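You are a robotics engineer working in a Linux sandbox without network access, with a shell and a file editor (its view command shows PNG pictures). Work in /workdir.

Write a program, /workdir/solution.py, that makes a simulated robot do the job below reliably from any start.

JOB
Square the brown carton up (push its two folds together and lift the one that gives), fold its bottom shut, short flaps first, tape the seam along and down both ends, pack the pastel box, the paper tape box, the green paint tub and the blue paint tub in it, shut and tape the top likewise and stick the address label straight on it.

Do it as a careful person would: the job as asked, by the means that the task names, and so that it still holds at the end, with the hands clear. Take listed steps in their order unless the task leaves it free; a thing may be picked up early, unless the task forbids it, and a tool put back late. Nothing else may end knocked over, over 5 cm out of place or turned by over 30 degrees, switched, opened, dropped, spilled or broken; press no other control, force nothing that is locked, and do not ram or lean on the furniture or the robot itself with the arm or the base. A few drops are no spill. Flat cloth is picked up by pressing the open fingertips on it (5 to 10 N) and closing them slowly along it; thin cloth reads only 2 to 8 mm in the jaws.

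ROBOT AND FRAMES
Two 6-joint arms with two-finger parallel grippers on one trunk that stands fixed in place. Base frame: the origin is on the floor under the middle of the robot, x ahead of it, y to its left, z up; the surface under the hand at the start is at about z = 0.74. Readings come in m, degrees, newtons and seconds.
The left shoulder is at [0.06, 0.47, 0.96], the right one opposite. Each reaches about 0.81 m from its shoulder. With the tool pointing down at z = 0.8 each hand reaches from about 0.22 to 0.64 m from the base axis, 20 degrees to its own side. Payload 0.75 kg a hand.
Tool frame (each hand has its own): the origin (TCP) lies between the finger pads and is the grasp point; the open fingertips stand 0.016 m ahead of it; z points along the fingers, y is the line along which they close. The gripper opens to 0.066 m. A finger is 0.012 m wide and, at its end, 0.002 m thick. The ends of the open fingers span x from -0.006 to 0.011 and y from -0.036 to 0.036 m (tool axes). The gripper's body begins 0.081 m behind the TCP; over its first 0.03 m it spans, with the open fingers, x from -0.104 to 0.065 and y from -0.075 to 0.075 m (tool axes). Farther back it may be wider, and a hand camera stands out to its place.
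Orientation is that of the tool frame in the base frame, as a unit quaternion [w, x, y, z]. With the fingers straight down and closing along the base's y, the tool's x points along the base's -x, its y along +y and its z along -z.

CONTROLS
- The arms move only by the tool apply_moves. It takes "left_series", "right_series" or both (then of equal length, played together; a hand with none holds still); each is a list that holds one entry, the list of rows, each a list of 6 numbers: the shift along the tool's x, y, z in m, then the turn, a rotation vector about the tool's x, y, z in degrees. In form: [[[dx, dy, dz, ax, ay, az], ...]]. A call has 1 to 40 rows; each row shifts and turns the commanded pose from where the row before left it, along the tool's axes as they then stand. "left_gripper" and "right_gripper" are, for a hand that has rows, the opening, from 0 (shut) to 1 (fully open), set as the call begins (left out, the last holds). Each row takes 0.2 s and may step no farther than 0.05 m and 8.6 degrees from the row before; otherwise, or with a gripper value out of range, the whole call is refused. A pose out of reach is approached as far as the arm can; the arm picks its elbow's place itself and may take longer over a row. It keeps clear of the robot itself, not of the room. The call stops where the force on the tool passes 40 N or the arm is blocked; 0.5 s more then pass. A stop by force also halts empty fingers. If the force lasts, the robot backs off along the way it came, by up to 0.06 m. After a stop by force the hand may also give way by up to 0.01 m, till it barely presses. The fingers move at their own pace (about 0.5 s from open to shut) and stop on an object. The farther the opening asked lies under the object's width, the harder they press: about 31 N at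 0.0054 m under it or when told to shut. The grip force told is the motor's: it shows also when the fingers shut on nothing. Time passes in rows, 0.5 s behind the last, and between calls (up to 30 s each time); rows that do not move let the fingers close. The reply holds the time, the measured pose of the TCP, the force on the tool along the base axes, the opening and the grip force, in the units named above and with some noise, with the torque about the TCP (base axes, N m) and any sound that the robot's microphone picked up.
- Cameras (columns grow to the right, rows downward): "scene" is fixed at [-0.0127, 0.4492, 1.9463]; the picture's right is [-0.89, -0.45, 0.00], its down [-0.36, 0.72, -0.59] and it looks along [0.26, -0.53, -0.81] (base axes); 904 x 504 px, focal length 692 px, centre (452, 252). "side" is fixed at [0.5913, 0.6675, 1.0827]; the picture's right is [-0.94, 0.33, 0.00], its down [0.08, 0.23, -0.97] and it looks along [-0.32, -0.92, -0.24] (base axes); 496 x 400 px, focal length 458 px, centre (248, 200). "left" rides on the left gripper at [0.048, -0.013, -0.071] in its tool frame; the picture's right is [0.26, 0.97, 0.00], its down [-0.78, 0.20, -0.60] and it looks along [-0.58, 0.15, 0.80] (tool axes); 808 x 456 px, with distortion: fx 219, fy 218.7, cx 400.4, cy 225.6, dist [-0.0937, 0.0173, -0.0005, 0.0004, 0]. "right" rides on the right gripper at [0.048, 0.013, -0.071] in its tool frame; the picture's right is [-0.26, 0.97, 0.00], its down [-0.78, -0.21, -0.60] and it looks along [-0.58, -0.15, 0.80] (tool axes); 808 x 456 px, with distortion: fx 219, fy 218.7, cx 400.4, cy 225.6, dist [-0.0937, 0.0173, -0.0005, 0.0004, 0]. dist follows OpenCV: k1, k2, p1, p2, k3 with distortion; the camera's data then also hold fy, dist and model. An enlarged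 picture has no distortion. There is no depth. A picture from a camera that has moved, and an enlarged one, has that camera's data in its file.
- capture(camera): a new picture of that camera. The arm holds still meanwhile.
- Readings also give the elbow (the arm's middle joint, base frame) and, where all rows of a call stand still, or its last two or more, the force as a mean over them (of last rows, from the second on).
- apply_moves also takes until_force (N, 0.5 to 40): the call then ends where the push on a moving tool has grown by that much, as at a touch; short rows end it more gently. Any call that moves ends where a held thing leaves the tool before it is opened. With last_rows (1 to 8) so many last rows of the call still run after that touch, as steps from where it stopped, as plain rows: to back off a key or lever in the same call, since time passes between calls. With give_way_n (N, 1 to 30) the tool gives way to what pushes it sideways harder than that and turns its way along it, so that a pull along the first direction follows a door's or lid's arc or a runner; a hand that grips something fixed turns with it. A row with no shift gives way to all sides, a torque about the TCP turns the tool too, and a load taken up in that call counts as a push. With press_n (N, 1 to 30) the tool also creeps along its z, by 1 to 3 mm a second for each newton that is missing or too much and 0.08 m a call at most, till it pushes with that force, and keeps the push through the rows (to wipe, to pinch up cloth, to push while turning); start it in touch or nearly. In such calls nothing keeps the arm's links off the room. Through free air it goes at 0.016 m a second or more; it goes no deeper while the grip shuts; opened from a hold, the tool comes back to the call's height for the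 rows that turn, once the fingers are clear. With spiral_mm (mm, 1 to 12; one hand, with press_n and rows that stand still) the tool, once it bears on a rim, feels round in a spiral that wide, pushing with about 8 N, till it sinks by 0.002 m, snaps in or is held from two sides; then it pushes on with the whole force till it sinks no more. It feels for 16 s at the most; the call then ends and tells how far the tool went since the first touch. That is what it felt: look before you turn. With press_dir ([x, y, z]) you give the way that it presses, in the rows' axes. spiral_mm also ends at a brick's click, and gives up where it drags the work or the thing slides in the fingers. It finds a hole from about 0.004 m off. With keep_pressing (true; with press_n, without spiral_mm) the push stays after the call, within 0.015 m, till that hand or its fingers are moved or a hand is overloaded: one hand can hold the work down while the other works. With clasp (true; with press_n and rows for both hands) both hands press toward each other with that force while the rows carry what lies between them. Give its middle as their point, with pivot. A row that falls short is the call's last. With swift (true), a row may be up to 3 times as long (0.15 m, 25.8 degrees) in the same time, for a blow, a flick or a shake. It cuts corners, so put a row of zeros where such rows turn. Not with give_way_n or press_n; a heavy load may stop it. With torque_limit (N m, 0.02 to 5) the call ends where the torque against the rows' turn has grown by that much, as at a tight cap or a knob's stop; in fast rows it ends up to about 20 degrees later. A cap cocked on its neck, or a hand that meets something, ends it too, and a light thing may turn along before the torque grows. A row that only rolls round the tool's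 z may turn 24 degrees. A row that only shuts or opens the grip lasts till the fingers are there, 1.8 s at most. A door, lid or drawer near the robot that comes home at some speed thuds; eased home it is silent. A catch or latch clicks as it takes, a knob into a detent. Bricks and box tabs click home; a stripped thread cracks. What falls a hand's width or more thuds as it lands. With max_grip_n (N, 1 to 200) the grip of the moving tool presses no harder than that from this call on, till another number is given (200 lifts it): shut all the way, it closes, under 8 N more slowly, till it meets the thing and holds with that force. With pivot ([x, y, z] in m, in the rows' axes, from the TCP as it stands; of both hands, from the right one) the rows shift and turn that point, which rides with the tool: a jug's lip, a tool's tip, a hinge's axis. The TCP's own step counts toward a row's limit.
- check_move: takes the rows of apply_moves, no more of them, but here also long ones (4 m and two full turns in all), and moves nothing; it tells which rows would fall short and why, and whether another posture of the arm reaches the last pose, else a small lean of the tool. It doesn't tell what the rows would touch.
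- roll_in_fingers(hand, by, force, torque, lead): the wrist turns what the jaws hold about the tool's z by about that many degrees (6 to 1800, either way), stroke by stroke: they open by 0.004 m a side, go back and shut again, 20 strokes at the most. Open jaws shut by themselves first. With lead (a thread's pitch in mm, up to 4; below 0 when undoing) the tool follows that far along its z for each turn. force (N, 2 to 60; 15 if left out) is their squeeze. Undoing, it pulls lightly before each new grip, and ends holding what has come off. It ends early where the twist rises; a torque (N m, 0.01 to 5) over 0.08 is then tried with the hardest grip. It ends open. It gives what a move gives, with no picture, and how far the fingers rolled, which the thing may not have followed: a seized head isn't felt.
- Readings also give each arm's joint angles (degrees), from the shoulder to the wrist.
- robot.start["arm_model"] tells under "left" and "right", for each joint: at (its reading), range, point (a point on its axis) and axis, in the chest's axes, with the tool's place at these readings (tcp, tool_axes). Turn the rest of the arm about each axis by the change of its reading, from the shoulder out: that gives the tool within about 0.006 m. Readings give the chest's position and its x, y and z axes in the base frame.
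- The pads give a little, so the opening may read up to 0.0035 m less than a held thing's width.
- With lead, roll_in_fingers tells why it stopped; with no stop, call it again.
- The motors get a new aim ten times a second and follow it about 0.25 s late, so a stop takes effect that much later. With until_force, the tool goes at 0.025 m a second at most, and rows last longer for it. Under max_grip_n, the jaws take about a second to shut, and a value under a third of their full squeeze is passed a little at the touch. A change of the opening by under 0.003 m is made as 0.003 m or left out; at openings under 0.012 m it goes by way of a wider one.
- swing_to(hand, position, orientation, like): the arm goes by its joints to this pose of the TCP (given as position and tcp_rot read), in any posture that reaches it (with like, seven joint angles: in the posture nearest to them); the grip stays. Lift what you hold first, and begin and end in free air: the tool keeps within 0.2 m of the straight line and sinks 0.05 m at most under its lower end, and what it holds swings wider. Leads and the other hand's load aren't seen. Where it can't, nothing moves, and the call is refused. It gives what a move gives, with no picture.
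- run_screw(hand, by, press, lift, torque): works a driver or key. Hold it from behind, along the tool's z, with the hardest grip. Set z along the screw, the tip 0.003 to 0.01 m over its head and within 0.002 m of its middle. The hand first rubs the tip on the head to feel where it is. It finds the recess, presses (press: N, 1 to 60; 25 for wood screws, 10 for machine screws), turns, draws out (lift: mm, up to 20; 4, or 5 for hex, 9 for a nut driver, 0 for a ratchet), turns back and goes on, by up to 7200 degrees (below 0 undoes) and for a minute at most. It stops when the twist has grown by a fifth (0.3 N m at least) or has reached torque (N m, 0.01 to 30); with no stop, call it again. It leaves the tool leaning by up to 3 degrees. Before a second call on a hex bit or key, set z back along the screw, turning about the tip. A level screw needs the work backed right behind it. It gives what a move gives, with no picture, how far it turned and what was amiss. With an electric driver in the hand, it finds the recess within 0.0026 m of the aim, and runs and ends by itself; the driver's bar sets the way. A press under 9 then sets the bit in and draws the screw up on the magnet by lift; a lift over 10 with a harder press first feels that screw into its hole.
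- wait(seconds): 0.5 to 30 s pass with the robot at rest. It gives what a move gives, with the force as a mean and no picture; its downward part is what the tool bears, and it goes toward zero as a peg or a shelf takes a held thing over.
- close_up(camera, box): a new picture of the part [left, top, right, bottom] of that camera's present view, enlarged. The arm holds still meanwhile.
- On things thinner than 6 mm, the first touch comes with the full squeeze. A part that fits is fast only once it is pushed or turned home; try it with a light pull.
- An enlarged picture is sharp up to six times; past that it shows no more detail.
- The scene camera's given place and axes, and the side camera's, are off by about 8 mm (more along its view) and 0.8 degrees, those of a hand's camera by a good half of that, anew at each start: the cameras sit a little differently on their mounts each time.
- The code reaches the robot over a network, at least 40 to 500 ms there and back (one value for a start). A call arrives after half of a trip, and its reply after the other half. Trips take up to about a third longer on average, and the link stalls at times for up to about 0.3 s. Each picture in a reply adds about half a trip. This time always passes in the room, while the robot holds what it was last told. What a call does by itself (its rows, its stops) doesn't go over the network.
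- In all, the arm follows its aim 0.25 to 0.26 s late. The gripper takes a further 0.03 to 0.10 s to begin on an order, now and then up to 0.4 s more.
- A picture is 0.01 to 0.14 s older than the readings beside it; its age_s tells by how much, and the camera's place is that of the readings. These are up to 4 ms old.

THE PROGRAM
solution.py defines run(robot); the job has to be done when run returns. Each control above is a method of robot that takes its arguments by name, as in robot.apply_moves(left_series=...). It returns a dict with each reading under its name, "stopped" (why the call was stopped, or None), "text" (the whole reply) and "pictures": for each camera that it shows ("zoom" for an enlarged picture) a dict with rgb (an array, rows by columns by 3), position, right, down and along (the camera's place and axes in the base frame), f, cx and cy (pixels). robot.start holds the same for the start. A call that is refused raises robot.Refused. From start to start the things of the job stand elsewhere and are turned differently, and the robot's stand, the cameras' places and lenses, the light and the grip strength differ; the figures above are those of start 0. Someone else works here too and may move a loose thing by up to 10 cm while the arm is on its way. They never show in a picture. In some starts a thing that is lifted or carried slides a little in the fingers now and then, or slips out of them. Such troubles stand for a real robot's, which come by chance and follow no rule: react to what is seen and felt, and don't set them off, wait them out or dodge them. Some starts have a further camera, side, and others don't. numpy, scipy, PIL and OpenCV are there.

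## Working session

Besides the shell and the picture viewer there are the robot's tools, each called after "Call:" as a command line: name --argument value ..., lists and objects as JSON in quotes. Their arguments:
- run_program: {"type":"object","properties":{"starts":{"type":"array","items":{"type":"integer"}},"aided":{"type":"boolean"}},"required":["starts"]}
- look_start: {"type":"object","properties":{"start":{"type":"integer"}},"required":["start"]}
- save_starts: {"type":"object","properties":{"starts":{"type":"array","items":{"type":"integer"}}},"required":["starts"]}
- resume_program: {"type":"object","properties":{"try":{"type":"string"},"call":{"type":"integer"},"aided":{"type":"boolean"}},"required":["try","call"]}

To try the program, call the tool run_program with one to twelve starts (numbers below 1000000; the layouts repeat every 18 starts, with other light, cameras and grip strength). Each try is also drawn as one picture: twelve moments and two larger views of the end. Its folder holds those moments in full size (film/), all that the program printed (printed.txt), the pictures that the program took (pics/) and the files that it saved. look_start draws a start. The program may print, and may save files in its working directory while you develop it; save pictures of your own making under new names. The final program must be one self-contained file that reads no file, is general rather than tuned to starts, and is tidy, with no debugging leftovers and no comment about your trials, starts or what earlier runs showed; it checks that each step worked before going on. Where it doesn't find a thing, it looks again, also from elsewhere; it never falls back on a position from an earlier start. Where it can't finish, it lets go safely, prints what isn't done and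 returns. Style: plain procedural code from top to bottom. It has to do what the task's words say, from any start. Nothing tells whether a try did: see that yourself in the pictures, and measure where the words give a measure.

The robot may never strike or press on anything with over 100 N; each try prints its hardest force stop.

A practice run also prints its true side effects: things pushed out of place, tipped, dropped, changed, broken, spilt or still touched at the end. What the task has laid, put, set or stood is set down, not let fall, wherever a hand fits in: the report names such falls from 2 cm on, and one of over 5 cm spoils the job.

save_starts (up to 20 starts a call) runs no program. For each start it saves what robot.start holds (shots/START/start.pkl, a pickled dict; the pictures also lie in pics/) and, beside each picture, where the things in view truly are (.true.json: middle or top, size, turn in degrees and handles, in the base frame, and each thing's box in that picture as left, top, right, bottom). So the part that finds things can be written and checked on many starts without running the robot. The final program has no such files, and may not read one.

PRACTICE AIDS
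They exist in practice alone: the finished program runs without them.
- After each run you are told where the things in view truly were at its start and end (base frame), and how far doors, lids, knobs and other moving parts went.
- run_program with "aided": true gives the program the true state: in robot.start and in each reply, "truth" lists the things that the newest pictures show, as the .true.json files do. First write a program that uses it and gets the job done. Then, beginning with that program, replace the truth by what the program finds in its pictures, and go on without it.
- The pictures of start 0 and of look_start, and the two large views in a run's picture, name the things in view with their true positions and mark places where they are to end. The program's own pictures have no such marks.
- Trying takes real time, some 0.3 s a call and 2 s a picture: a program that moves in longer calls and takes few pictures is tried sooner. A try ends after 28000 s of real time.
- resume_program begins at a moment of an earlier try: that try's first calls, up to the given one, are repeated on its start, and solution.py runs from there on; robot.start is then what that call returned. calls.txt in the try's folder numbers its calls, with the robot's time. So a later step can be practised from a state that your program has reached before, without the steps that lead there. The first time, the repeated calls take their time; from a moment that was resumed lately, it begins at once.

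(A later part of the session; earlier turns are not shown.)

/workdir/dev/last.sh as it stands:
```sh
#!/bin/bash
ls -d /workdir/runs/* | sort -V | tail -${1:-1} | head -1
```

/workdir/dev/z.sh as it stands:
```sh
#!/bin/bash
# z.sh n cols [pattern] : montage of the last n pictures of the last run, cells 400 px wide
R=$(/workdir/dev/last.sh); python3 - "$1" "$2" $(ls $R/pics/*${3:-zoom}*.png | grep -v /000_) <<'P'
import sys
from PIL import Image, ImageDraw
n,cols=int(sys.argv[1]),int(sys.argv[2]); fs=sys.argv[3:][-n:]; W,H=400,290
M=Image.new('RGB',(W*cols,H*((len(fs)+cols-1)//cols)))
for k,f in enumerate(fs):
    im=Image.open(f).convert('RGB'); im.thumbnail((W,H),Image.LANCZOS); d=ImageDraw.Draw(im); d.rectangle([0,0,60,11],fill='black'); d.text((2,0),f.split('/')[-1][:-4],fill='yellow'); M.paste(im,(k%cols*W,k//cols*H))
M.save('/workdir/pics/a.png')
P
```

Call:
resume_program --try "063_start7" --call 287 --aided true

```text
start 7: the program crashed; ended at 761 s after 24 calls; force stops 0; side effects: kit paint blue is still touched; kit pastels is still touched; picture: runs/064_start7/film.png
truly, at the start (base frame, m): brown carton middle [0.351, -0.136, 0.742], turned -66.0 degrees; pastel box middle [0.305, 0.077, 0.75], turned -4.0 degrees; brown carton inside top [0.311, -0.154, 0.813], turned -66.0 degrees; paper tape box middle [0.4, 0.196, 0.755], turned -26.0 degrees; green paint tub middle [0.51, -0.047, 0.76], turned -75.0 degrees; blue paint tub middle [0.429, 0.042, 0.76], turned 22.0 degrees; address label middle [0.535, 0.093, 0.815], turned -66.0 degrees; brown carton back wall middle [0.407, -0.264, 0.751], turned to 178.0 degrees (shut 90.0, open 0.0); brown carton back top flap middle [0.486, -0.23, 0.751], turned to 0.0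 degrees (shut 90.0, open 0.0); brown carton back bottom flap middle [0.328, -0.299, 0.751], turned to 0.0 degrees (shut 90.0, open 0.0); brown carton front top flap middle [0.431, -0.102, 0.742], turned to 0.0 degrees (shut 90.0, open 0.0); brown carton left wall middle [0.339, -0.108, 0.748], turned to 2.0 degrees (shut 90.0, open 0.0); brown carton front bottom flap middle [0.272, -0.17, 0.742], turned to 0.0 degrees (shut 90.0, open 0.0); brown carton left top flap middle [0.415, -0.076, 0.748], turned to 0.0 degrees (shut 90.0, open 0.0); blue tape gun middle [0.437, -0.494, 0.769], turned 4.0 degrees; brown carton left bottom flap middle [0.264, -0.141, 0.748], turned to 0.0 degrees (shut 90.0, open 0.0)
truly, at the end (base frame, m): brown carton middle [0.299, -0.114, 0.792], turned 173.0 degrees; pastel box middle [0.071, 0.206, 1.001], turned -92.0 degrees; brown carton inside top [0.307, -0.043, 0.748], turned 173.0 degrees; paper tape box middle [0.4, 0.196, 0.755], turned -26.0 degrees; green paint tub middle [0.51, -0.047, 0.76], turned -75.0 degrees; blue paint tub middle [0.068, 0.115, 0.853], turned -19.0 degrees; address label middle [0.535, 0.093, 0.815], turned -66.0 degrees; brown carton front top flap middle [0.296, -0.143, 0.864], turned to -55.0 degrees (shut 90.0, open 0.0); brown carton right top flap middle [0.203, -0.031, 0.875], turned to 0.1 degrees (shut 90.0, open 0.0); brown carton back top flap middle [0.312, 0.059, 0.863], turned to -55.2 degrees (shut 90.0, open 0.0); green brush pen cap middle [0.267, 0.29, 0.768], turned -90.0 degrees; orange brush pen cap middle [0.267, 0.33, 0.768], turned -90.0 degrees; blue tape gun middle [0.44, -0.494, 0.769], turned 3.0 degrees; brown carton right wall middle [0.203, -0.031, 0.792], turned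 to 87.2 degrees (shut 90.0, open 0.0); brown carton left top flap middle [0.405, -0.054, 0.875], turned to -0.1 degrees (shut 90.0, open 0.0); brown carton back wall middle [0.309, 0.029, 0.792], turned to 92.8 degrees (shut 90.0, open 0.0)
truly, parts that move: brown carton back wall turns from 90 (shut) to 0 (open) degrees: 178 at the start, 92.8 to 178 on the way, 92.8 at the end; brown carton back top flap turns from 90 (shut) to 0 (open) degrees: 0 at the start, -93.6 to 1.7 on the way, -55.2 at the end; brown carton back bottom flap turns from 90 (shut) to 0 (open) degrees: 0 at the start, 0 to 90.5 on the way, 90.4 at the end; brown carton front top flap turns from 90 (shut) to 0 (open) degrees: 0 at the start, -93.3 to 0.9 on the way, -55 at the end; brown carton left wall turns from 90 (shut) to 0 (open) degrees: 2 at the start, 2 to 87.2 on the way, 87.2 at the end; brown carton front bottom flap turns from 90 (shut) to 0 (open) degrees: 0 at the start, 0 to 90.5 on the way, 90.4 at the end; brown carton left top flap turns from 90 (shut) to 0 (open) degrees: 0 at the start, -0.1 to 0 on the way, -0.1 at the end; brown carton left bottom flap turns from 90 (shut) to 0 (open) degrees: 0 at the start, 0 to 101 on the way, 97.8 at the end
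Traceback (most recent call last):
  File "solution.py", line 402, in run
    take_up('left',P,y,ht,w); lower_in('left',c,yaw,pu,pv,ht,w,0.755 if pu else 0.749); tell_of(n)
                              ~~~~~~~~^^^^^^^^^^^^^^^^^^^^^^^^^^^^^^^^^^^^^^^^^^^^^^^^
  File "solution.py", line 389, in lower_in
    u,v=axes(yaw); R=aim(yaw-90); P=c+pu*u+pv*v
                                    ~^~~~~
TypeError: unsupported operand type(s) for +: 'NoneType' and 'float'
```

```bash
cd /workdir; R=$(dev/last.sh); cat $R/log.txt | sed 's/| B l[^|]*//'; dev/z.sh 8 4 '[szl][coe][eof]'
```

```text
 290 over l 316,58,969 lag 0,0,0 F 3,-3,0 g 50.2 q 54,19,83,11,67,44
 290 over r 296,-142,969 lag 0,-1,-1 F 1,2,0 g 49.8 q 50,3,106,9,59,53
       B in 306,-42,792 yaw 174 tilt 90 lw 87.2 | T l0 r0 f1 b1
       B shut 306,-41,792 yaw 174 tilt 90 lw 87.2 | T l0 r0 f-14 b-14
       B out 45 304,-42,792 yaw 174 tilt 90 lw 87.2 | T l0 r0 f-44 b-44
       B out 75 304,-41,792 yaw 174 tilt 90 lw 87.2 | T l0 r0 f-74 b-73
       B out 95 304,-42,792 yaw 174 tilt 90 lw 87.2 | T l0 r0 f-93 b-94
 295 splayed l 319,87,839 lag -1,0,1 F 0,1,1 g 2.3 q 34,49,118,118,88,-78
 295 splayed r 292,-172,837 lag 0,-1,0 F -3,-3,1 g 2.3 q 25,47,138,121,98,-94
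       B  304,-42,792 yaw 174 tilt 90 lw 87.2 | T l0 r0 f-93 b-94
       B back 304,-42,792 yaw 174 tilt 90 lw 87.2 | T l0 r0 f-57 b-57
       B free 304,-42,792 yaw 174 tilt 90 lw 87.2 | T l0 r0 f-55 b-55
       B  ? yaw 173 tilt 90 lw -1.0 | T l? r? f-55 b?
MARK a 305 t 745
 309 gripped l 66,207,858 lag 0,1,1 F 0,0,-1 g 51.7 q 89,-3,136,0,47,-2
 311 lifted l 67,206,1016 lag 1,0,0 F 1,-4,1 g 51.7 q 88,-17,116,0,81,-2
```

View /workdir/pics/a.png

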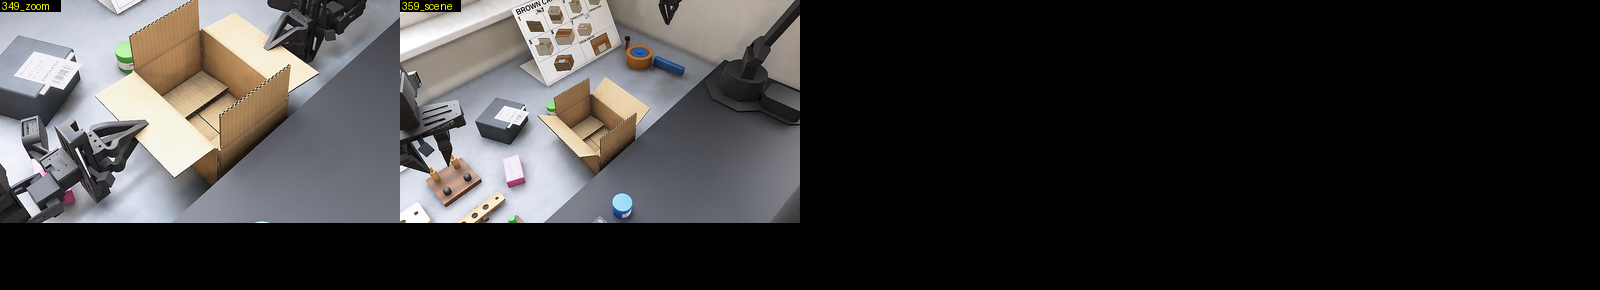

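```bash
cd /workdir; ls; ls dev src; cat src/a_motion.py
```

```text
dev
pics
runs
shots
solution.py
src
start0
dev:
b.py
cal.py
cal2.pkl
cal2.py
cal3.py
cal4.py
cal5.py
calfit.py
camerr.py
dbg.py
e1.py
e10.py
e11.py
e12.py
e13.py
e14.py
e15.py
e16.py
e17.py
e18.py
e19.py
e2.py
e20.py
e21.py
e22.py
e23.py
e24.py
e25.py
e26.py
e27.py
e28.py
e3.py
e4.py
e5.py
e6.py
e7.py
e8.py
e9.py
f1.py
f2.py
f3.py
f4.py
g1.py
g1b.py
g2.py
g3.py
kin.py
kin1.py
last.sh
lay.py
lay2.py
lib0.py
m.py
mk.py
plan1.py
plan2.py
tools.py
vis0.py
z.sh

src:
a_motion.py
import numpy as np
import cv2
from scipy.ndimage import map_coordinates
from scipy.optimize import least_squares
from scipy.spatial.transform import Rotation

HANDS = ('left', 'right')
X, Y, Z = np.eye(3)
TABLE = 0.74
OPEN = 0.066
TIP = np.array([0.002, 0.0, 0.016])
LIMITS = np.array([[-175, 175], [-104, 70], [2, 178], [-175, 175], [-105, 126], [-175, 175]], float)
GIVE = np.array([0.57, 0.22, 0.22, 0.9, 0.9, 0.0])
WRIST_TO_TOOL = np.array([[0, 0, 1], [0, 1, 0], [-1, 0, 0.0]])
S = {}


class Failed(Exception):
    """A step could not be done."""


# ---------------------------------------------------------------- geometry

def V(*a):
    return np.array(a, float)


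def cs(deg):
    return np.cos(np.radians(deg)), np.sin(np.radians(deg))


def wrap(deg, period=360):
    return (deg + period / 2) % period - period / 2


def rot(axis, deg):
    c, s = cs(deg)
    x, y, z = axis
    return c * np.eye(3) + s * np.array([[0, -z, y], [z, 0, -x], [-y, x, 0]]) + (1 - c) * np.outer(axis, axis)


def turn_of(R):
    return np.degrees(Rotation.from_matrix(R).as_rotvec())


def turned(vector):
    return Rotation.from_rotvec(np.radians(vector)).as_matrix()


def heading(d):
    return np.degrees(np.arctan2(d[1], d[0]))


def axes(yaw):
    c, s = cs(yaw)
    return V(c, s, 0), V(-s, c, 0)


def aim(yaw=0, pitch=0, roll=0):
    """Tool axes: the fingers rise by pitch from straight down toward yaw, then roll about themselves."""
    return rot(Z, yaw) @ rot(Y, -pitch) @ np.diag([-1.0, 1, -1]) @ rot(Z, roll)


def put(point, R, part=TIP):
    """The tool pose that brings a part of the hand (tool axes) to a point."""
    return point - R @ part, R


# -------------------------------------------------------------- kinematics

def shoulder(h):
    return V(0.06, 0.47 if h == 'left' else -0.47, 0.96)


def chain(h, q):
    """Elbow, wrist, TCP and tool axes at these joint angles."""
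    s = -1 if h == 'left' else 1
    R = rot(Z, s * q[0]) @ rot(Y, q[1])
    elbow = shoulder(h) + R @ V(0.06, 0, 0.3)
    R = R @ rot(Y, q[2] - 90)
    wrist = elbow + 0.3 * R[:, 0]
    R = R @ rot(X, s * q[3]) @ rot(Y, q[4]) @ rot(X, s * q[5])
    return elbow, wrist, wrist + 0.2 * R[:, 0], R @ WRIST_TO_TOOL


def fk(h, q):
    return chain(h, q)[2:]


def ik(h, p, R, bend=1):
    """Joint angles for a pose, the wrist bent down (1) or up (-1); None where the arm can't take it."""
    s = -1 if h == 'left' else 1
    w = p - 0.2 * R[:, 2] - shoulder(h)
    a, b, d = np.hypot(0.06, 0.3), 0.3, np.linalg.norm(w)
    if not 0.05 < d < a + b - 0.003:
        return None
    rise = np.degrees(np.arcsin(w[2] / d) + np.arccos((a * a + d * d - b * b) / (2 * a * d)))
    q2 = np.degrees(np.arctan2(0.3, 0.06)) - rise
    q3 = 270 - np.degrees(np.arccos((a * a + b * b - d * d) / (2 * a * b))) - rise - q2
    M = (rot(Z, heading(w)) @ rot(Y, q2 + q3 - 90)).T @ R @ WRIST_TO_TOOL.T
    q4 = np.degrees(np.arctan2(bend * M[1, 0], -bend * M[2, 0]))
    q6 = np.degrees(np.arctan2(bend * M[0, 1], bend * M[0, 2]))
    q = V(s * heading(w), q2, q3, s * q4, bend * np.degrees(np.arccos(np.clip(M[0, 0], -1, 1))), s * q6)
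    read = q - S['offset', h]
    return q if (read > LIMITS[:, 0] + 1).all() and (read < LIMITS[:, 1] - 1).all() else None


def play(h, q):
    """Middle and half width of the band in which sag and friction let each joint rest off its command."""
    elbow, wrist, tcp, R = chain(h, q)
    s = -1 if h == 'left' else 1
    out, side = axes(heading(wrist - shoulder(h)))
    parts = [(0.75, (elbow + wrist) / 2), (0.75, wrist + 0.085 * R[:, 2])]
    g3 = 9.81 * sum(m * (p - elbow) @ out for m, p in parts)
    g2 = 9.81 * sum(m * (p - shoulder(h)) @ out for m, p in parts + [(0.4, elbow)])
    forearm = (wrist - elbow) / 0.3
    hinges = [(s * Z, shoulder(h)), (side, shoulder(h)), (side, elbow), (s * forearm, wrist),
              (rot(forearm, s * q[3]) @ side, wrist), (s * R[:, 2], wrist)]
    force = -S['push', h] - 9.81 * S['load', h] * Z
    torque = np.array([axis @ np.cross(tcp - p, force) for axis, p in hinges])
    middle = V(0, 0.13 + 0.19 * g2, 0.175 * g3 - 0.07, 0, 0, 0) + GIVE * torque
    half = V(0.18, 0.58 + 0.08 * abs(g2 + torque[1]), 0.23 + 0.075 * abs(g3 + torque[2]), 0.2, 0.25, 0.2)
    return middle + S['trim', h], half


# ------------------------------------------------------------------ motion

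def take(reply):
    """Keep the readings of a reply, with the joints' offsets put right."""
    for h in HANDS:
        if h + '_position' in reply:
            q = np.delete(np.array(reply[h + '_joint angles'], float), 2)
            p, R = fk(h, q + S['offset', h])
            S['read', h] = q
            S['at', h] = p + reply[h + '_position'] - fk(h, q)[0], R
            S['gap', h] = reply[h + '_finger_gap']
            S['force', h] = np.array(reply.get(h + '_mean force', reply[h + '_wrist_force']))
    for line in reply.get('text', '').split('\n'):
        if line.startswith('heard:'):
            S['heard'] += line[6:].replace(',', ' ').split()
    return reply


def call(name, **args):
    return take(getattr(S['robot'], name)(**args))


def wait(seconds):
    while seconds > 0:
        call('wait', seconds=float(np.clip(seconds, 0.5, 30)))
        seconds -= 30


def joints(h):
    return S['read', h] + S['offset', h]


def goal(h):
    return fk(h, S['goal', h])


def swing_joints(h, q):
    """An absolute move by the joints; it also makes the controller's command known again."""
    order = q - S['offset', h] - play(h, q)[0]
    p, R = fk(h, order)
    x, y, z, w = Rotation.from_matrix(R).as_quat()
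    reply = call('swing_to', hand=h, position=p.tolist(), orientation=[w, x, y, z], like=np.insert(order, 2, 0).tolist())
    S['goal', h], S['order', h] = q, order
    if reply['stopped']:
        S['goal', h], S['order', h] = joints(h), S['read', h]
    return reply


def relax(*hands):
    """Command the hands to where they are."""
    for h in hands:
        swing_joints(h, joints(h))


def send(orders, grip={}, **options):
    """Play lists of commanded joint angles, equally long, for one hand or both."""
    poses = {h: [fk(h, q) for q in [S['order', h]] + o] for h, o in orders.items()}
    rows = {h: [] for h in orders}
    for k in range(len(next(iter(orders.values())))):
        steps = {h: (p[k], p[k + 1][0] - p[k][0], turn_of(p[k][1].T @ p[k + 1][1])) for h, p in poses.items()}
        n = int(max(max(np.linalg.norm(d) / 0.049, np.linalg.norm(t) / 8.5) for _, d, t in steps.values())) + 1
        for h, ((_, R), d, t) in steps.items():
            rows[h] += [np.r_[(R @ turned(t * i / n)).T @ d / n, t / n].tolist() for i in range(n)]
    count = len(next(iter(rows.values())))
    size = -(-count // -(-count // 40))
    for first in range(0, count, size):
        args = {h + '_series': [r[first:first + size]] for h, r in rows.items()}
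        args.update({h + '_gripper': float(np.clip(g / OPEN, 0, 1)) for h, g in grip.items()})
        reply = call('apply_moves', **args, **options)
        if not reply['stopped'] and 'out of reach' in reply['text']:
            reply['stopped'] = 'out of reach'
        if reply['stopped']:
            wait(0.5)
            relax(*(HANDS if 'now the measured one' in reply['text'] else orders))
            return reply['stopped']
    for h, o in orders.items():
        S['order', h] = o[-1]
    return None


def drive(paths, grip={}, hold=0, **options):
    """Follow lists of true joint angles, taking up the friction on the way and letting go of it at the end."""
    orders = {}
    for h, path in paths.items():
        last, side, orders[h] = S['goal', h], np.zeros(6), []
        for q in path:
            middle, half = play(h, q)
            side = np.where(np.abs(q - last) > 0.01, np.sign(q - last), side)
            orders[h].append(q - S['offset', h] - middle + side * half)
            last = q
        orders[h] += [orders[h][-1]] * 2 + [last - S['offset', h] - middle] * (1 + hold)
        S['goal', h] = last
    return send(orders, grip, **options)


def move(ways, step=0.03, turn=6, **options):
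    """Take one hand or both along straight lines through poses (point, axes); None keeps either."""
    ways = {h: w if isinstance(w, list) else [w] for h, w in ways.items()}
    paths = {h: [] for h in ways}
    now = {h: goal(h) for h in ways}
    for k in range(max(map(len, ways.values()))):
        legs = {}
        for h, way in ways.items():
            p, R = way[min(k, len(way) - 1)]
            p, R = now[h][0] if p is None else p, now[h][1] if R is None else R
            legs[h] = now[h], p - now[h][0], turn_of(now[h][1].T @ R)
            now[h] = p, R
        n = int(max(max(np.linalg.norm(d) / step, np.linalg.norm(t) / turn) for _, d, t in legs.values()) - 1e-6) + 1
        for h, ((p, R), d, t) in legs.items():
            for i in range(1, n + 1):
                q = ik(h, p + d * i / n, R @ turned(t * i / n), np.sign(S['goal', h][4]))
                if q is None or np.abs(q - (paths[h] or [S['goal', h]])[-1]).max() > 60:
                    raise Failed('the %s arm has no way to %s' % (h, np.round(p + d, 3)))
                paths[h].append(q)
    return drive(paths, **options)


def go(h, *way, grip=None, **options):
    return move({h: list(way) or [(None, None)]}, grip={} if grip is None else {h: grip}, **options)


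def shift(h, d, **options):
    return go(h, (goal(h)[0] + d, None), **options)


def lag(h):
    """How far the hand is from where it was sent."""
    return S['at', h][0] - goal(h)[0]


def settle(*hands, within=0.0015):
    """In free air, correct what the friction model has missed."""
    for _ in range(4):
        off = [h for h in hands if np.linalg.norm(lag(h)) > within]
        if not off:
            return
        paths = {h: [S['goal', h]] for h in off}
        for h in off:
            S['trim', h] = np.clip(S['trim', h] + 0.5 * (joints(h) - S['goal', h]), -1.5, 1.5)
            S['goal', h] = joints(h)
        drive(paths)


def swing(h, pose, bend=1, grip=None):
    """Go to a pose with the hand turning as the joints take it there, and along a straight line if the arm can."""
    q, start = ik(h, *pose, bend), S['goal', h]
    if q is None:
        raise Failed('the %s arm cannot reach %s' % (h, np.round(pose[0], 3)))
    if q[4] * start[4] <= 0:
        stopped = swing_joints(h, q)['stopped']
        return stopped or (None if grip is None else go(h, grip=grip))
    here = goal(h)[0]
    n = int(max(np.linalg.norm(pose[0] - here) / 0.035, np.abs(q - start).max() / 7)) + 1
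    path = [start]
    for t in np.arange(1, n + 1) / n:
        plain = start + (q - start) * t
        p, R = fk(h, plain)
        for share in (1, 0.75, 0.5, 0.25, 0):
            step = ik(h, p + share * (here + (pose[0] - here) * t - p), R, bend)
            if step is not None and np.abs(step - path[-1]).max() < 25:
                break
        path.append(plain if step is None else step)
    return drive({h: path[1:]}, {} if grip is None else {h: grip})


def begin(robot):
    S.clear()
    S.update(robot=robot, heard=[])
    for h in HANDS:
        S['offset', h], S['trim', h], S['mount', h] = np.zeros((3, 6))
        S['load', h], S['push', h] = 0.0, np.zeros(3)
    take(robot.start)
    for h in HANDS:
        S['goal', h] = S['order', h] = S['read', h]
```

```bash
cd /workdir; cat dev/dbg.py; cat dev/mk.py; cat dev/g3.py; cat dev/g1.py
```

```text
# ---- development only
import pickle,base64,zlib,builtins,time
def log(*a):
    with open('log.txt','a') as f: f.write(' '.join(str(x) for x in a)+'\n')
def ints(v): return ','.join('%d'%round(x) for x in v)
_call=call; _begin=begin; _send=send
def call(name,**k):
    r=_call(name,**k); S['n']=S.get('n',0)+1; S['t']=r.get('time_s',S.get('t',0))
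    if r.get('truth'):
        S['truth']={t['name']:t for t in r['truth']}
    ex=[l[:110] for l in r['text'].split('\n') if l.startswith('heard') or 'out of reach' in l or 'would meet' in l]
    if r.get('stopped') or ex: log('%4d >>'%S['n'],name,(r.get('stopped') or '')[:100],*ex)
    return r
def begin(robot):
    if RESUME:
        S.update(pickle.loads(zlib.decompress(base64.b64decode(RESUME)))); S['robot']=robot
        for h in HANDS: S.setdefault(('push',h),np.zeros(3))
        if ('order','left') in S: return
        old=dict(S); _begin(robot); S.update({k:old[k] for k in old if k in('n','truth','boxyaw') or k[0]=='cam'})
        S['offset','left']=V(-1.2,-0.2,-0.2,2.6,1.8,-4.2); S['offset','right']=V(-0.9,0.5,-0.3,2.3,0.3,-3.0)
        wait(0.5); relax(*HANDS); return
    _begin(robot); S['n']=0
    S['truth']={t['name']:t for t in robot.start.get('truth',[])}
    for c in ('scene','side'):
        if c in robot.start['pictures']: S['cam',c]={k:v for k,v in robot.start['pictures'][c].items() if k!='rgb'}
def show(tag='',hs=HANDS):
    for h in ([hs] if isinstance(hs,str) else hs):
        log('%4d %s %s %s lag %s F %s g %.1f q %s'%(S['n'],tag,h[0],ints(S['at',h][0]*1000),ints(lag(h)*1000),ints(S['force',h]),S['gap',h]*1000,ints(joints(h))))
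def mark(name):
    pickle.dump({k:v for k,v in S.items() if k!='robot'},open('ck_%s.pkl'%name,'wb')); log('MARK',name,S['n'],'t %d'%S.get('t',0))
def _project(pic,P):
    d=np.array(P)-pic['position']; return pic['f']*(d@pic['right'])/(d@pic['along'])+pic['cx'],pic['f']*(d@pic['down'])/(d@pic['along'])+pic['cy']
def peek(cam,P=None,size=0.3):
    if P is None: return call('capture',camera=cam)
    c=S['cam',cam]; u,v=_project(c,P); d=np.linalg.norm(np.array(P)-c['position']); s=c['f']*size/d/2
    H,W=int(c['cy']*2),int(c['cx']*2); sx=s*W/H
    return call('close_up',camera=cam,box=[int(max(0,u-sx)),int(max(0,v-s)),int(min(W,u+sx)),int(min(H,v+s))])
def now(n): return S['truth'].get('brown carton '+n,{}).get('now')
def true_shear():
    for n in ('left wall','right wall'):
        if now(n) is not None: return now(n)
    return 180-now('back wall') if now('back wall') is not None else -1
def true_box():
    T=S['truth']; g=lambda n:V(*T['brown carton'+n]['centre']) if 'brown carton'+n in T else None
    yaw=T['brown carton']['yaw'] if 'brown carton' in T else S.get('boxyaw',0); S['boxyaw']=yaw
    l,r,f,b=g(' left wall'),g(' right wall'),g(''),g(' back wall')
    if l is not None and r is not None: return (l+r)/2,heading(r-l)
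    if f is not None and b is not None: return (f+b)/2,yaw
    return None,yaw
def tell(tag=''):
    if not S.get('truth'): return
    c,yaw=true_box(); T=S['truth']; o=[]
    for e,m in (('bottom','B'),('top','T')):
        o.append(m+' '+' '.join('%s%s'%(s[0],'?' if now(s+' '+e+' flap') is None else '%d'%round(now(s+' '+e+' flap'))) for s in ('left','right','front','back')))
    log('       B',tag,'?' if c is None else ints(c*1000),'yaw %.0f'%yaw,'tilt',T.get('brown carton',{}).get('tilt'),'lw %.1f'%true_shear(),'|',' | '.join(o))
def tell_of(*keys):
    for n,t in S.get('truth',{}).items():
        if any(k in n for k in keys) and 'centre' in t: log('       T',n,ints(V(*t['centre'])*1000),'yaw',t.get('yaw'),'tilt',t.get('tilt'),t.get('foot_top_z'))
#!/usr/bin/env python3
"""mk.py exp [run ck]: solution.py = src/*.py + dev/dbg.py + dev/exp.py"""
import sys,pickle,base64,zlib,glob
res=None
if len(sys.argv)>2:
    run=glob.glob('/workdir/runs/%s*'%(sys.argv[2] if '_' in sys.argv[2] else sys.argv[2].zfill(3)+'_'))[0]
    raw=open(run+'/ck_%s.pkl'%sys.argv[3],'rb').read(); res=base64.b64encode(zlib.compress(raw)).decode()
    print('resume try',run.split('/')[-1],'call',pickle.loads(raw)['n'])
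src='RESUME=%r\n'%res+'\n\n'.join(open(f).read() for f in sorted(glob.glob('/workdir/src/*.py')))+open('/workdir/dev/dbg.py').read()+open('/workdir/dev/%s.py'%sys.argv[1]).read()
compile(src,'s','exec')
open('/workdir/solution.py','w').write(src)
SIDE={'left':1,'right':-1}
def rest(h):
    s=SIDE[h]
    if goal(h)[0][2]<1.03: go(h,(V(*goal(h)[0][:2],1.03),None))
    swing(h,(V(0.3,0.36*s,1.05),aim(-20*s,0)))
def splay(c,yaw):
    u,v=axes(yaw)
    def jaw(h,a,r=0.058):
        co,si=cs(a); s=SIDE[h]
        return c+0.0505*Z+s*v*(0.0718+r*si)+r*co*Z,aim(yaw-90*s,a,-90*s)
    for h in HANDS: swing(h,(jaw(h,15,0.11)[0]+0.02*Z,jaw(h,15)[1]),grip=0.05)
    settle(*HANDS); show('over')
    move({h:[(jaw(h,15)[0]+0.04*Z,None),jaw(h,15)] for h in HANDS},step=0.01); tell('in')
    move({h:(None,None) for h in HANDS},grip=dict(left=0,right=0),hold=2); tell('shut')
    for L in ((25,35,45),(55,65,75),(85,95)):
        move({h:[jaw(h,a) for a in L] for h in HANDS},step=0.008); tell('out %d'%L[-1])
    show('splayed'); peek('scene',c,0.35); wait(12); tell()
    move({h:[jaw(h,a) for a in (85,75,65,57)] for h in HANDS},step=0.01); tell('back')
    move({h:(None,None) for h in HANDS},grip=dict(left=0.03,right=0.03),hold=1)
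    move({h:[jaw(h,57,0.1),(jaw(h,57,0.1)[0]+0.08*Z,None)] for h in HANDS},step=0.015); tell('free')
def item(n):
    for k,t in S['truth'].items():
        if k.startswith(n): return V(*t['centre']),t['yaw'],t['size']
def take_up(h,P,yaw,height,width):
    R=aim(yaw); top=P+height/2*Z
    swing(h,put(V(*P[:2],1.0),R),grip=OPEN); go(h,put(top+0.02*Z,R)); settle(h)
    go(h,put(top-0.012*Z,R),step=0.01); go(h,grip=0,hold=4,max_grip_n=12); show('gripped',h)
    go(h,put(top+0.02*Z,R),step=0.01); go(h,put(V(*P[:2],1.0),R)); show('lifted',h)
def lower_in(h,c,yaw,pu,pv,height,width,floor):
    u,v=axes(yaw); R=aim(yaw-90); P=c+pu*u+pv*v
    swing(h,put(V(*P[:2],1.0),R)); go(h,put(V(*P[:2],0.9),R)); settle(h); show('above',h)
    go(h,put(V(*P[:2],floor+height-0.012),R),step=0.008); show('down',h); tell(); peek('scene',c,0.25)
    go(h,grip=width+0.008,hold=2); go(h,put(V(*P[:2],floor+height+0.012),R),step=0.008)
def push_out(h,c,yaw,s):
    u,v=axes(yaw); R=aim(yaw-90); at=lambda pu,z:put(V(*(c+s*pu*u-0.003*v)[:2],z),R)
    go(h,at(-0.016,0.80),grip=0,hold=3); go(h,at(-0.016,0.762),step=0.008); show('behind',h)
    go(h,at(0.012,0.762),step=0.005); go(h,grip=0.046,hold=2); show('pushed',h); go(h,at(0.008,0.80),step=0.008); tell()
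def run(robot):
    begin(robot); c,yaw=V(0.306,-0.042,0.7923),-6
    splay(c,yaw); rest('right'); rest('left'); peek('scene'); tell(); mark('a')
    c,yaw=true_box(); yaw=wrap(yaw,180)
    for n,P,y,ht,w,pu,pv in (('pastel',V(.066,.208,.843),-91,0.02,0.052,0.02,-0.003),('paper tape',V(.4,.196,.755),-26,0.03,0.048,-0.02,-0.003),('blue paint',V(.068,.115,.8535),-90,0.041,0.044,0,0.024)):
        take_up('left',P,y,ht,w); lower_in('left',c,yaw,pu,pv,ht,w,0.755 if pu else 0.749); tell_of(n)
        if pu: push_out('left',c,yaw,np.sign(pu))
        go('left',(V(*goal('left')[0][:2],1.02),None),step=0.015); peek('left'); tell_of(n); tell()
    mark('b')
def rest(h):
    s=1 if h=='left' else -1
    if goal(h)[0][2]<1.03: go(h,(V(*goal(h)[0][:2],1.03),None))
    swing(h,(V(0.3,0.36*s,1.05),aim(-20*s,0)))
def lay_gun(g,gyaw):
    G=rot(Z,gyaw); R=G@aim(0,10,180); nose=g+G@V(0.153,-0.015,-0.029)
    arc=[(nose+G@rot(Y,t)@V(-0.208,0,0.027),R) for t in (40,32,24,16,8,0)]
    swing('right',(arc[0][0]+0.08*Z,R)); tell_of('gun')
    go('right',*arc,step=0.012); S['load','right']=0; show('laid','right'); tell_of('gun')
    go('right',grip=0.05,hold=2); shift('right',-0.1*R[:,2]); tell_of('gun')
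def flip(c,yaw,c1,yaw1):
    side={'left':1,'right':-1}
    def hand(h,m,t,gap=0.0):
        s=side[h]; y=yaw+(yaw1-yaw)*t/180; v=axes(y)[1]
        R=rot(v,-t)@aim(y-90*s,82+20*t/180,180)
        return put(m+0.017*(rot(v,-t)@-Z)+s*v*(0.0736+gap),R)
    def squeeze(F,y):
        for h in HANDS: S['push',h]=-F*side[h]*axes(y)[1]
    for h in HANDS: swing(h,hand(h,c+0.12*Z,0,0.04),grip=OPEN)
    move({h:[hand(h,c,0,0.025),hand(h,c,0,0.012)] for h in HANDS}); settle(*HANDS); show('near'); tell()
    move({h:hand(h,c,0) for h in HANDS},step=0.004); squeeze(8,(yaw+yaw1)/2)
    move({h:hand(h,c,0,-0.001) for h in HANDS},hold=1); tell()
    high=V(c[0],c[1],0.945); high1=V(c1[0],c1[1],0.945)
    move({h:hand(h,high,0) for h in HANDS},step=0.012); show('up'); tell()
    if true_box()[0][2]<0.92: return 1
    move({h:[hand(h,high+(high1-high)*t/180,t) for t in range(5,91,5)] for h in HANDS}); show('half'); tell(); peek('scene')
    move({h:[hand(h,high+(high1-high)*t/180,t) for t in range(95,181,5)] for h in HANDS}); show('over'); tell()
    move({h:hand(h,c1+0.015*Z,180) for h in HANDS},step=0.015); tell(); move({h:hand(h,c1-0.001*Z,180) for h in HANDS},step=0.005); show('down'); tell(); peek('scene')
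    squeeze(0,0)
    move({h:[hand(h,c1,180,0.015),hand(h,c1+0.05*Z,180,0.04),hand(h,c1+0.2*Z,180,0.04)] for h in HANDS},step=0.015); tell('free')
def splay(c,yaw):
    u,v=axes(yaw); side={'left':1,'right':-1}
    def tip(h,a,r=0.055):
        co,si=cs(a); s=side[h]
        return put(c+0.0505*Z+s*v*(0.0718-r*si)+r*co*Z,aim(yaw-90*s,25))
    for h in HANDS:
        p,R=tip(h,12); swing(h,(p+0.06*Z,R),grip=0)
    settle(*HANDS); show('over')
    move({h:tip(h,12) for h in HANDS},step=0.01); tell('in')
    for L in ((0,-15,-30),(-45,-60),(-75,-92)):
        move({h:[tip(h,a) for a in L] for h in HANDS},step=0.008); tell('out %d'%L[-1])
    show('splayed'); peek('scene',c,0.35); wait(10); tell()
    move({h:[tip(h,a) for a in (-75,-60,-45)]+[tip(h,-30,0.07),tip(h,-15,0.14)] for h in HANDS},step=0.01); tell('free')
def run(robot):
    begin(robot)
    if flip(V(.330,-.108,.861),-17,V(0.305,-0.04,0.7923),-5): return
    mark('b')
    c,yaw=true_box(); yaw=wrap(yaw,180)
    splay(c,yaw); rest('right'); rest('left'); wait(10); peek('scene',c,0.35); tell(); mark('c')
```

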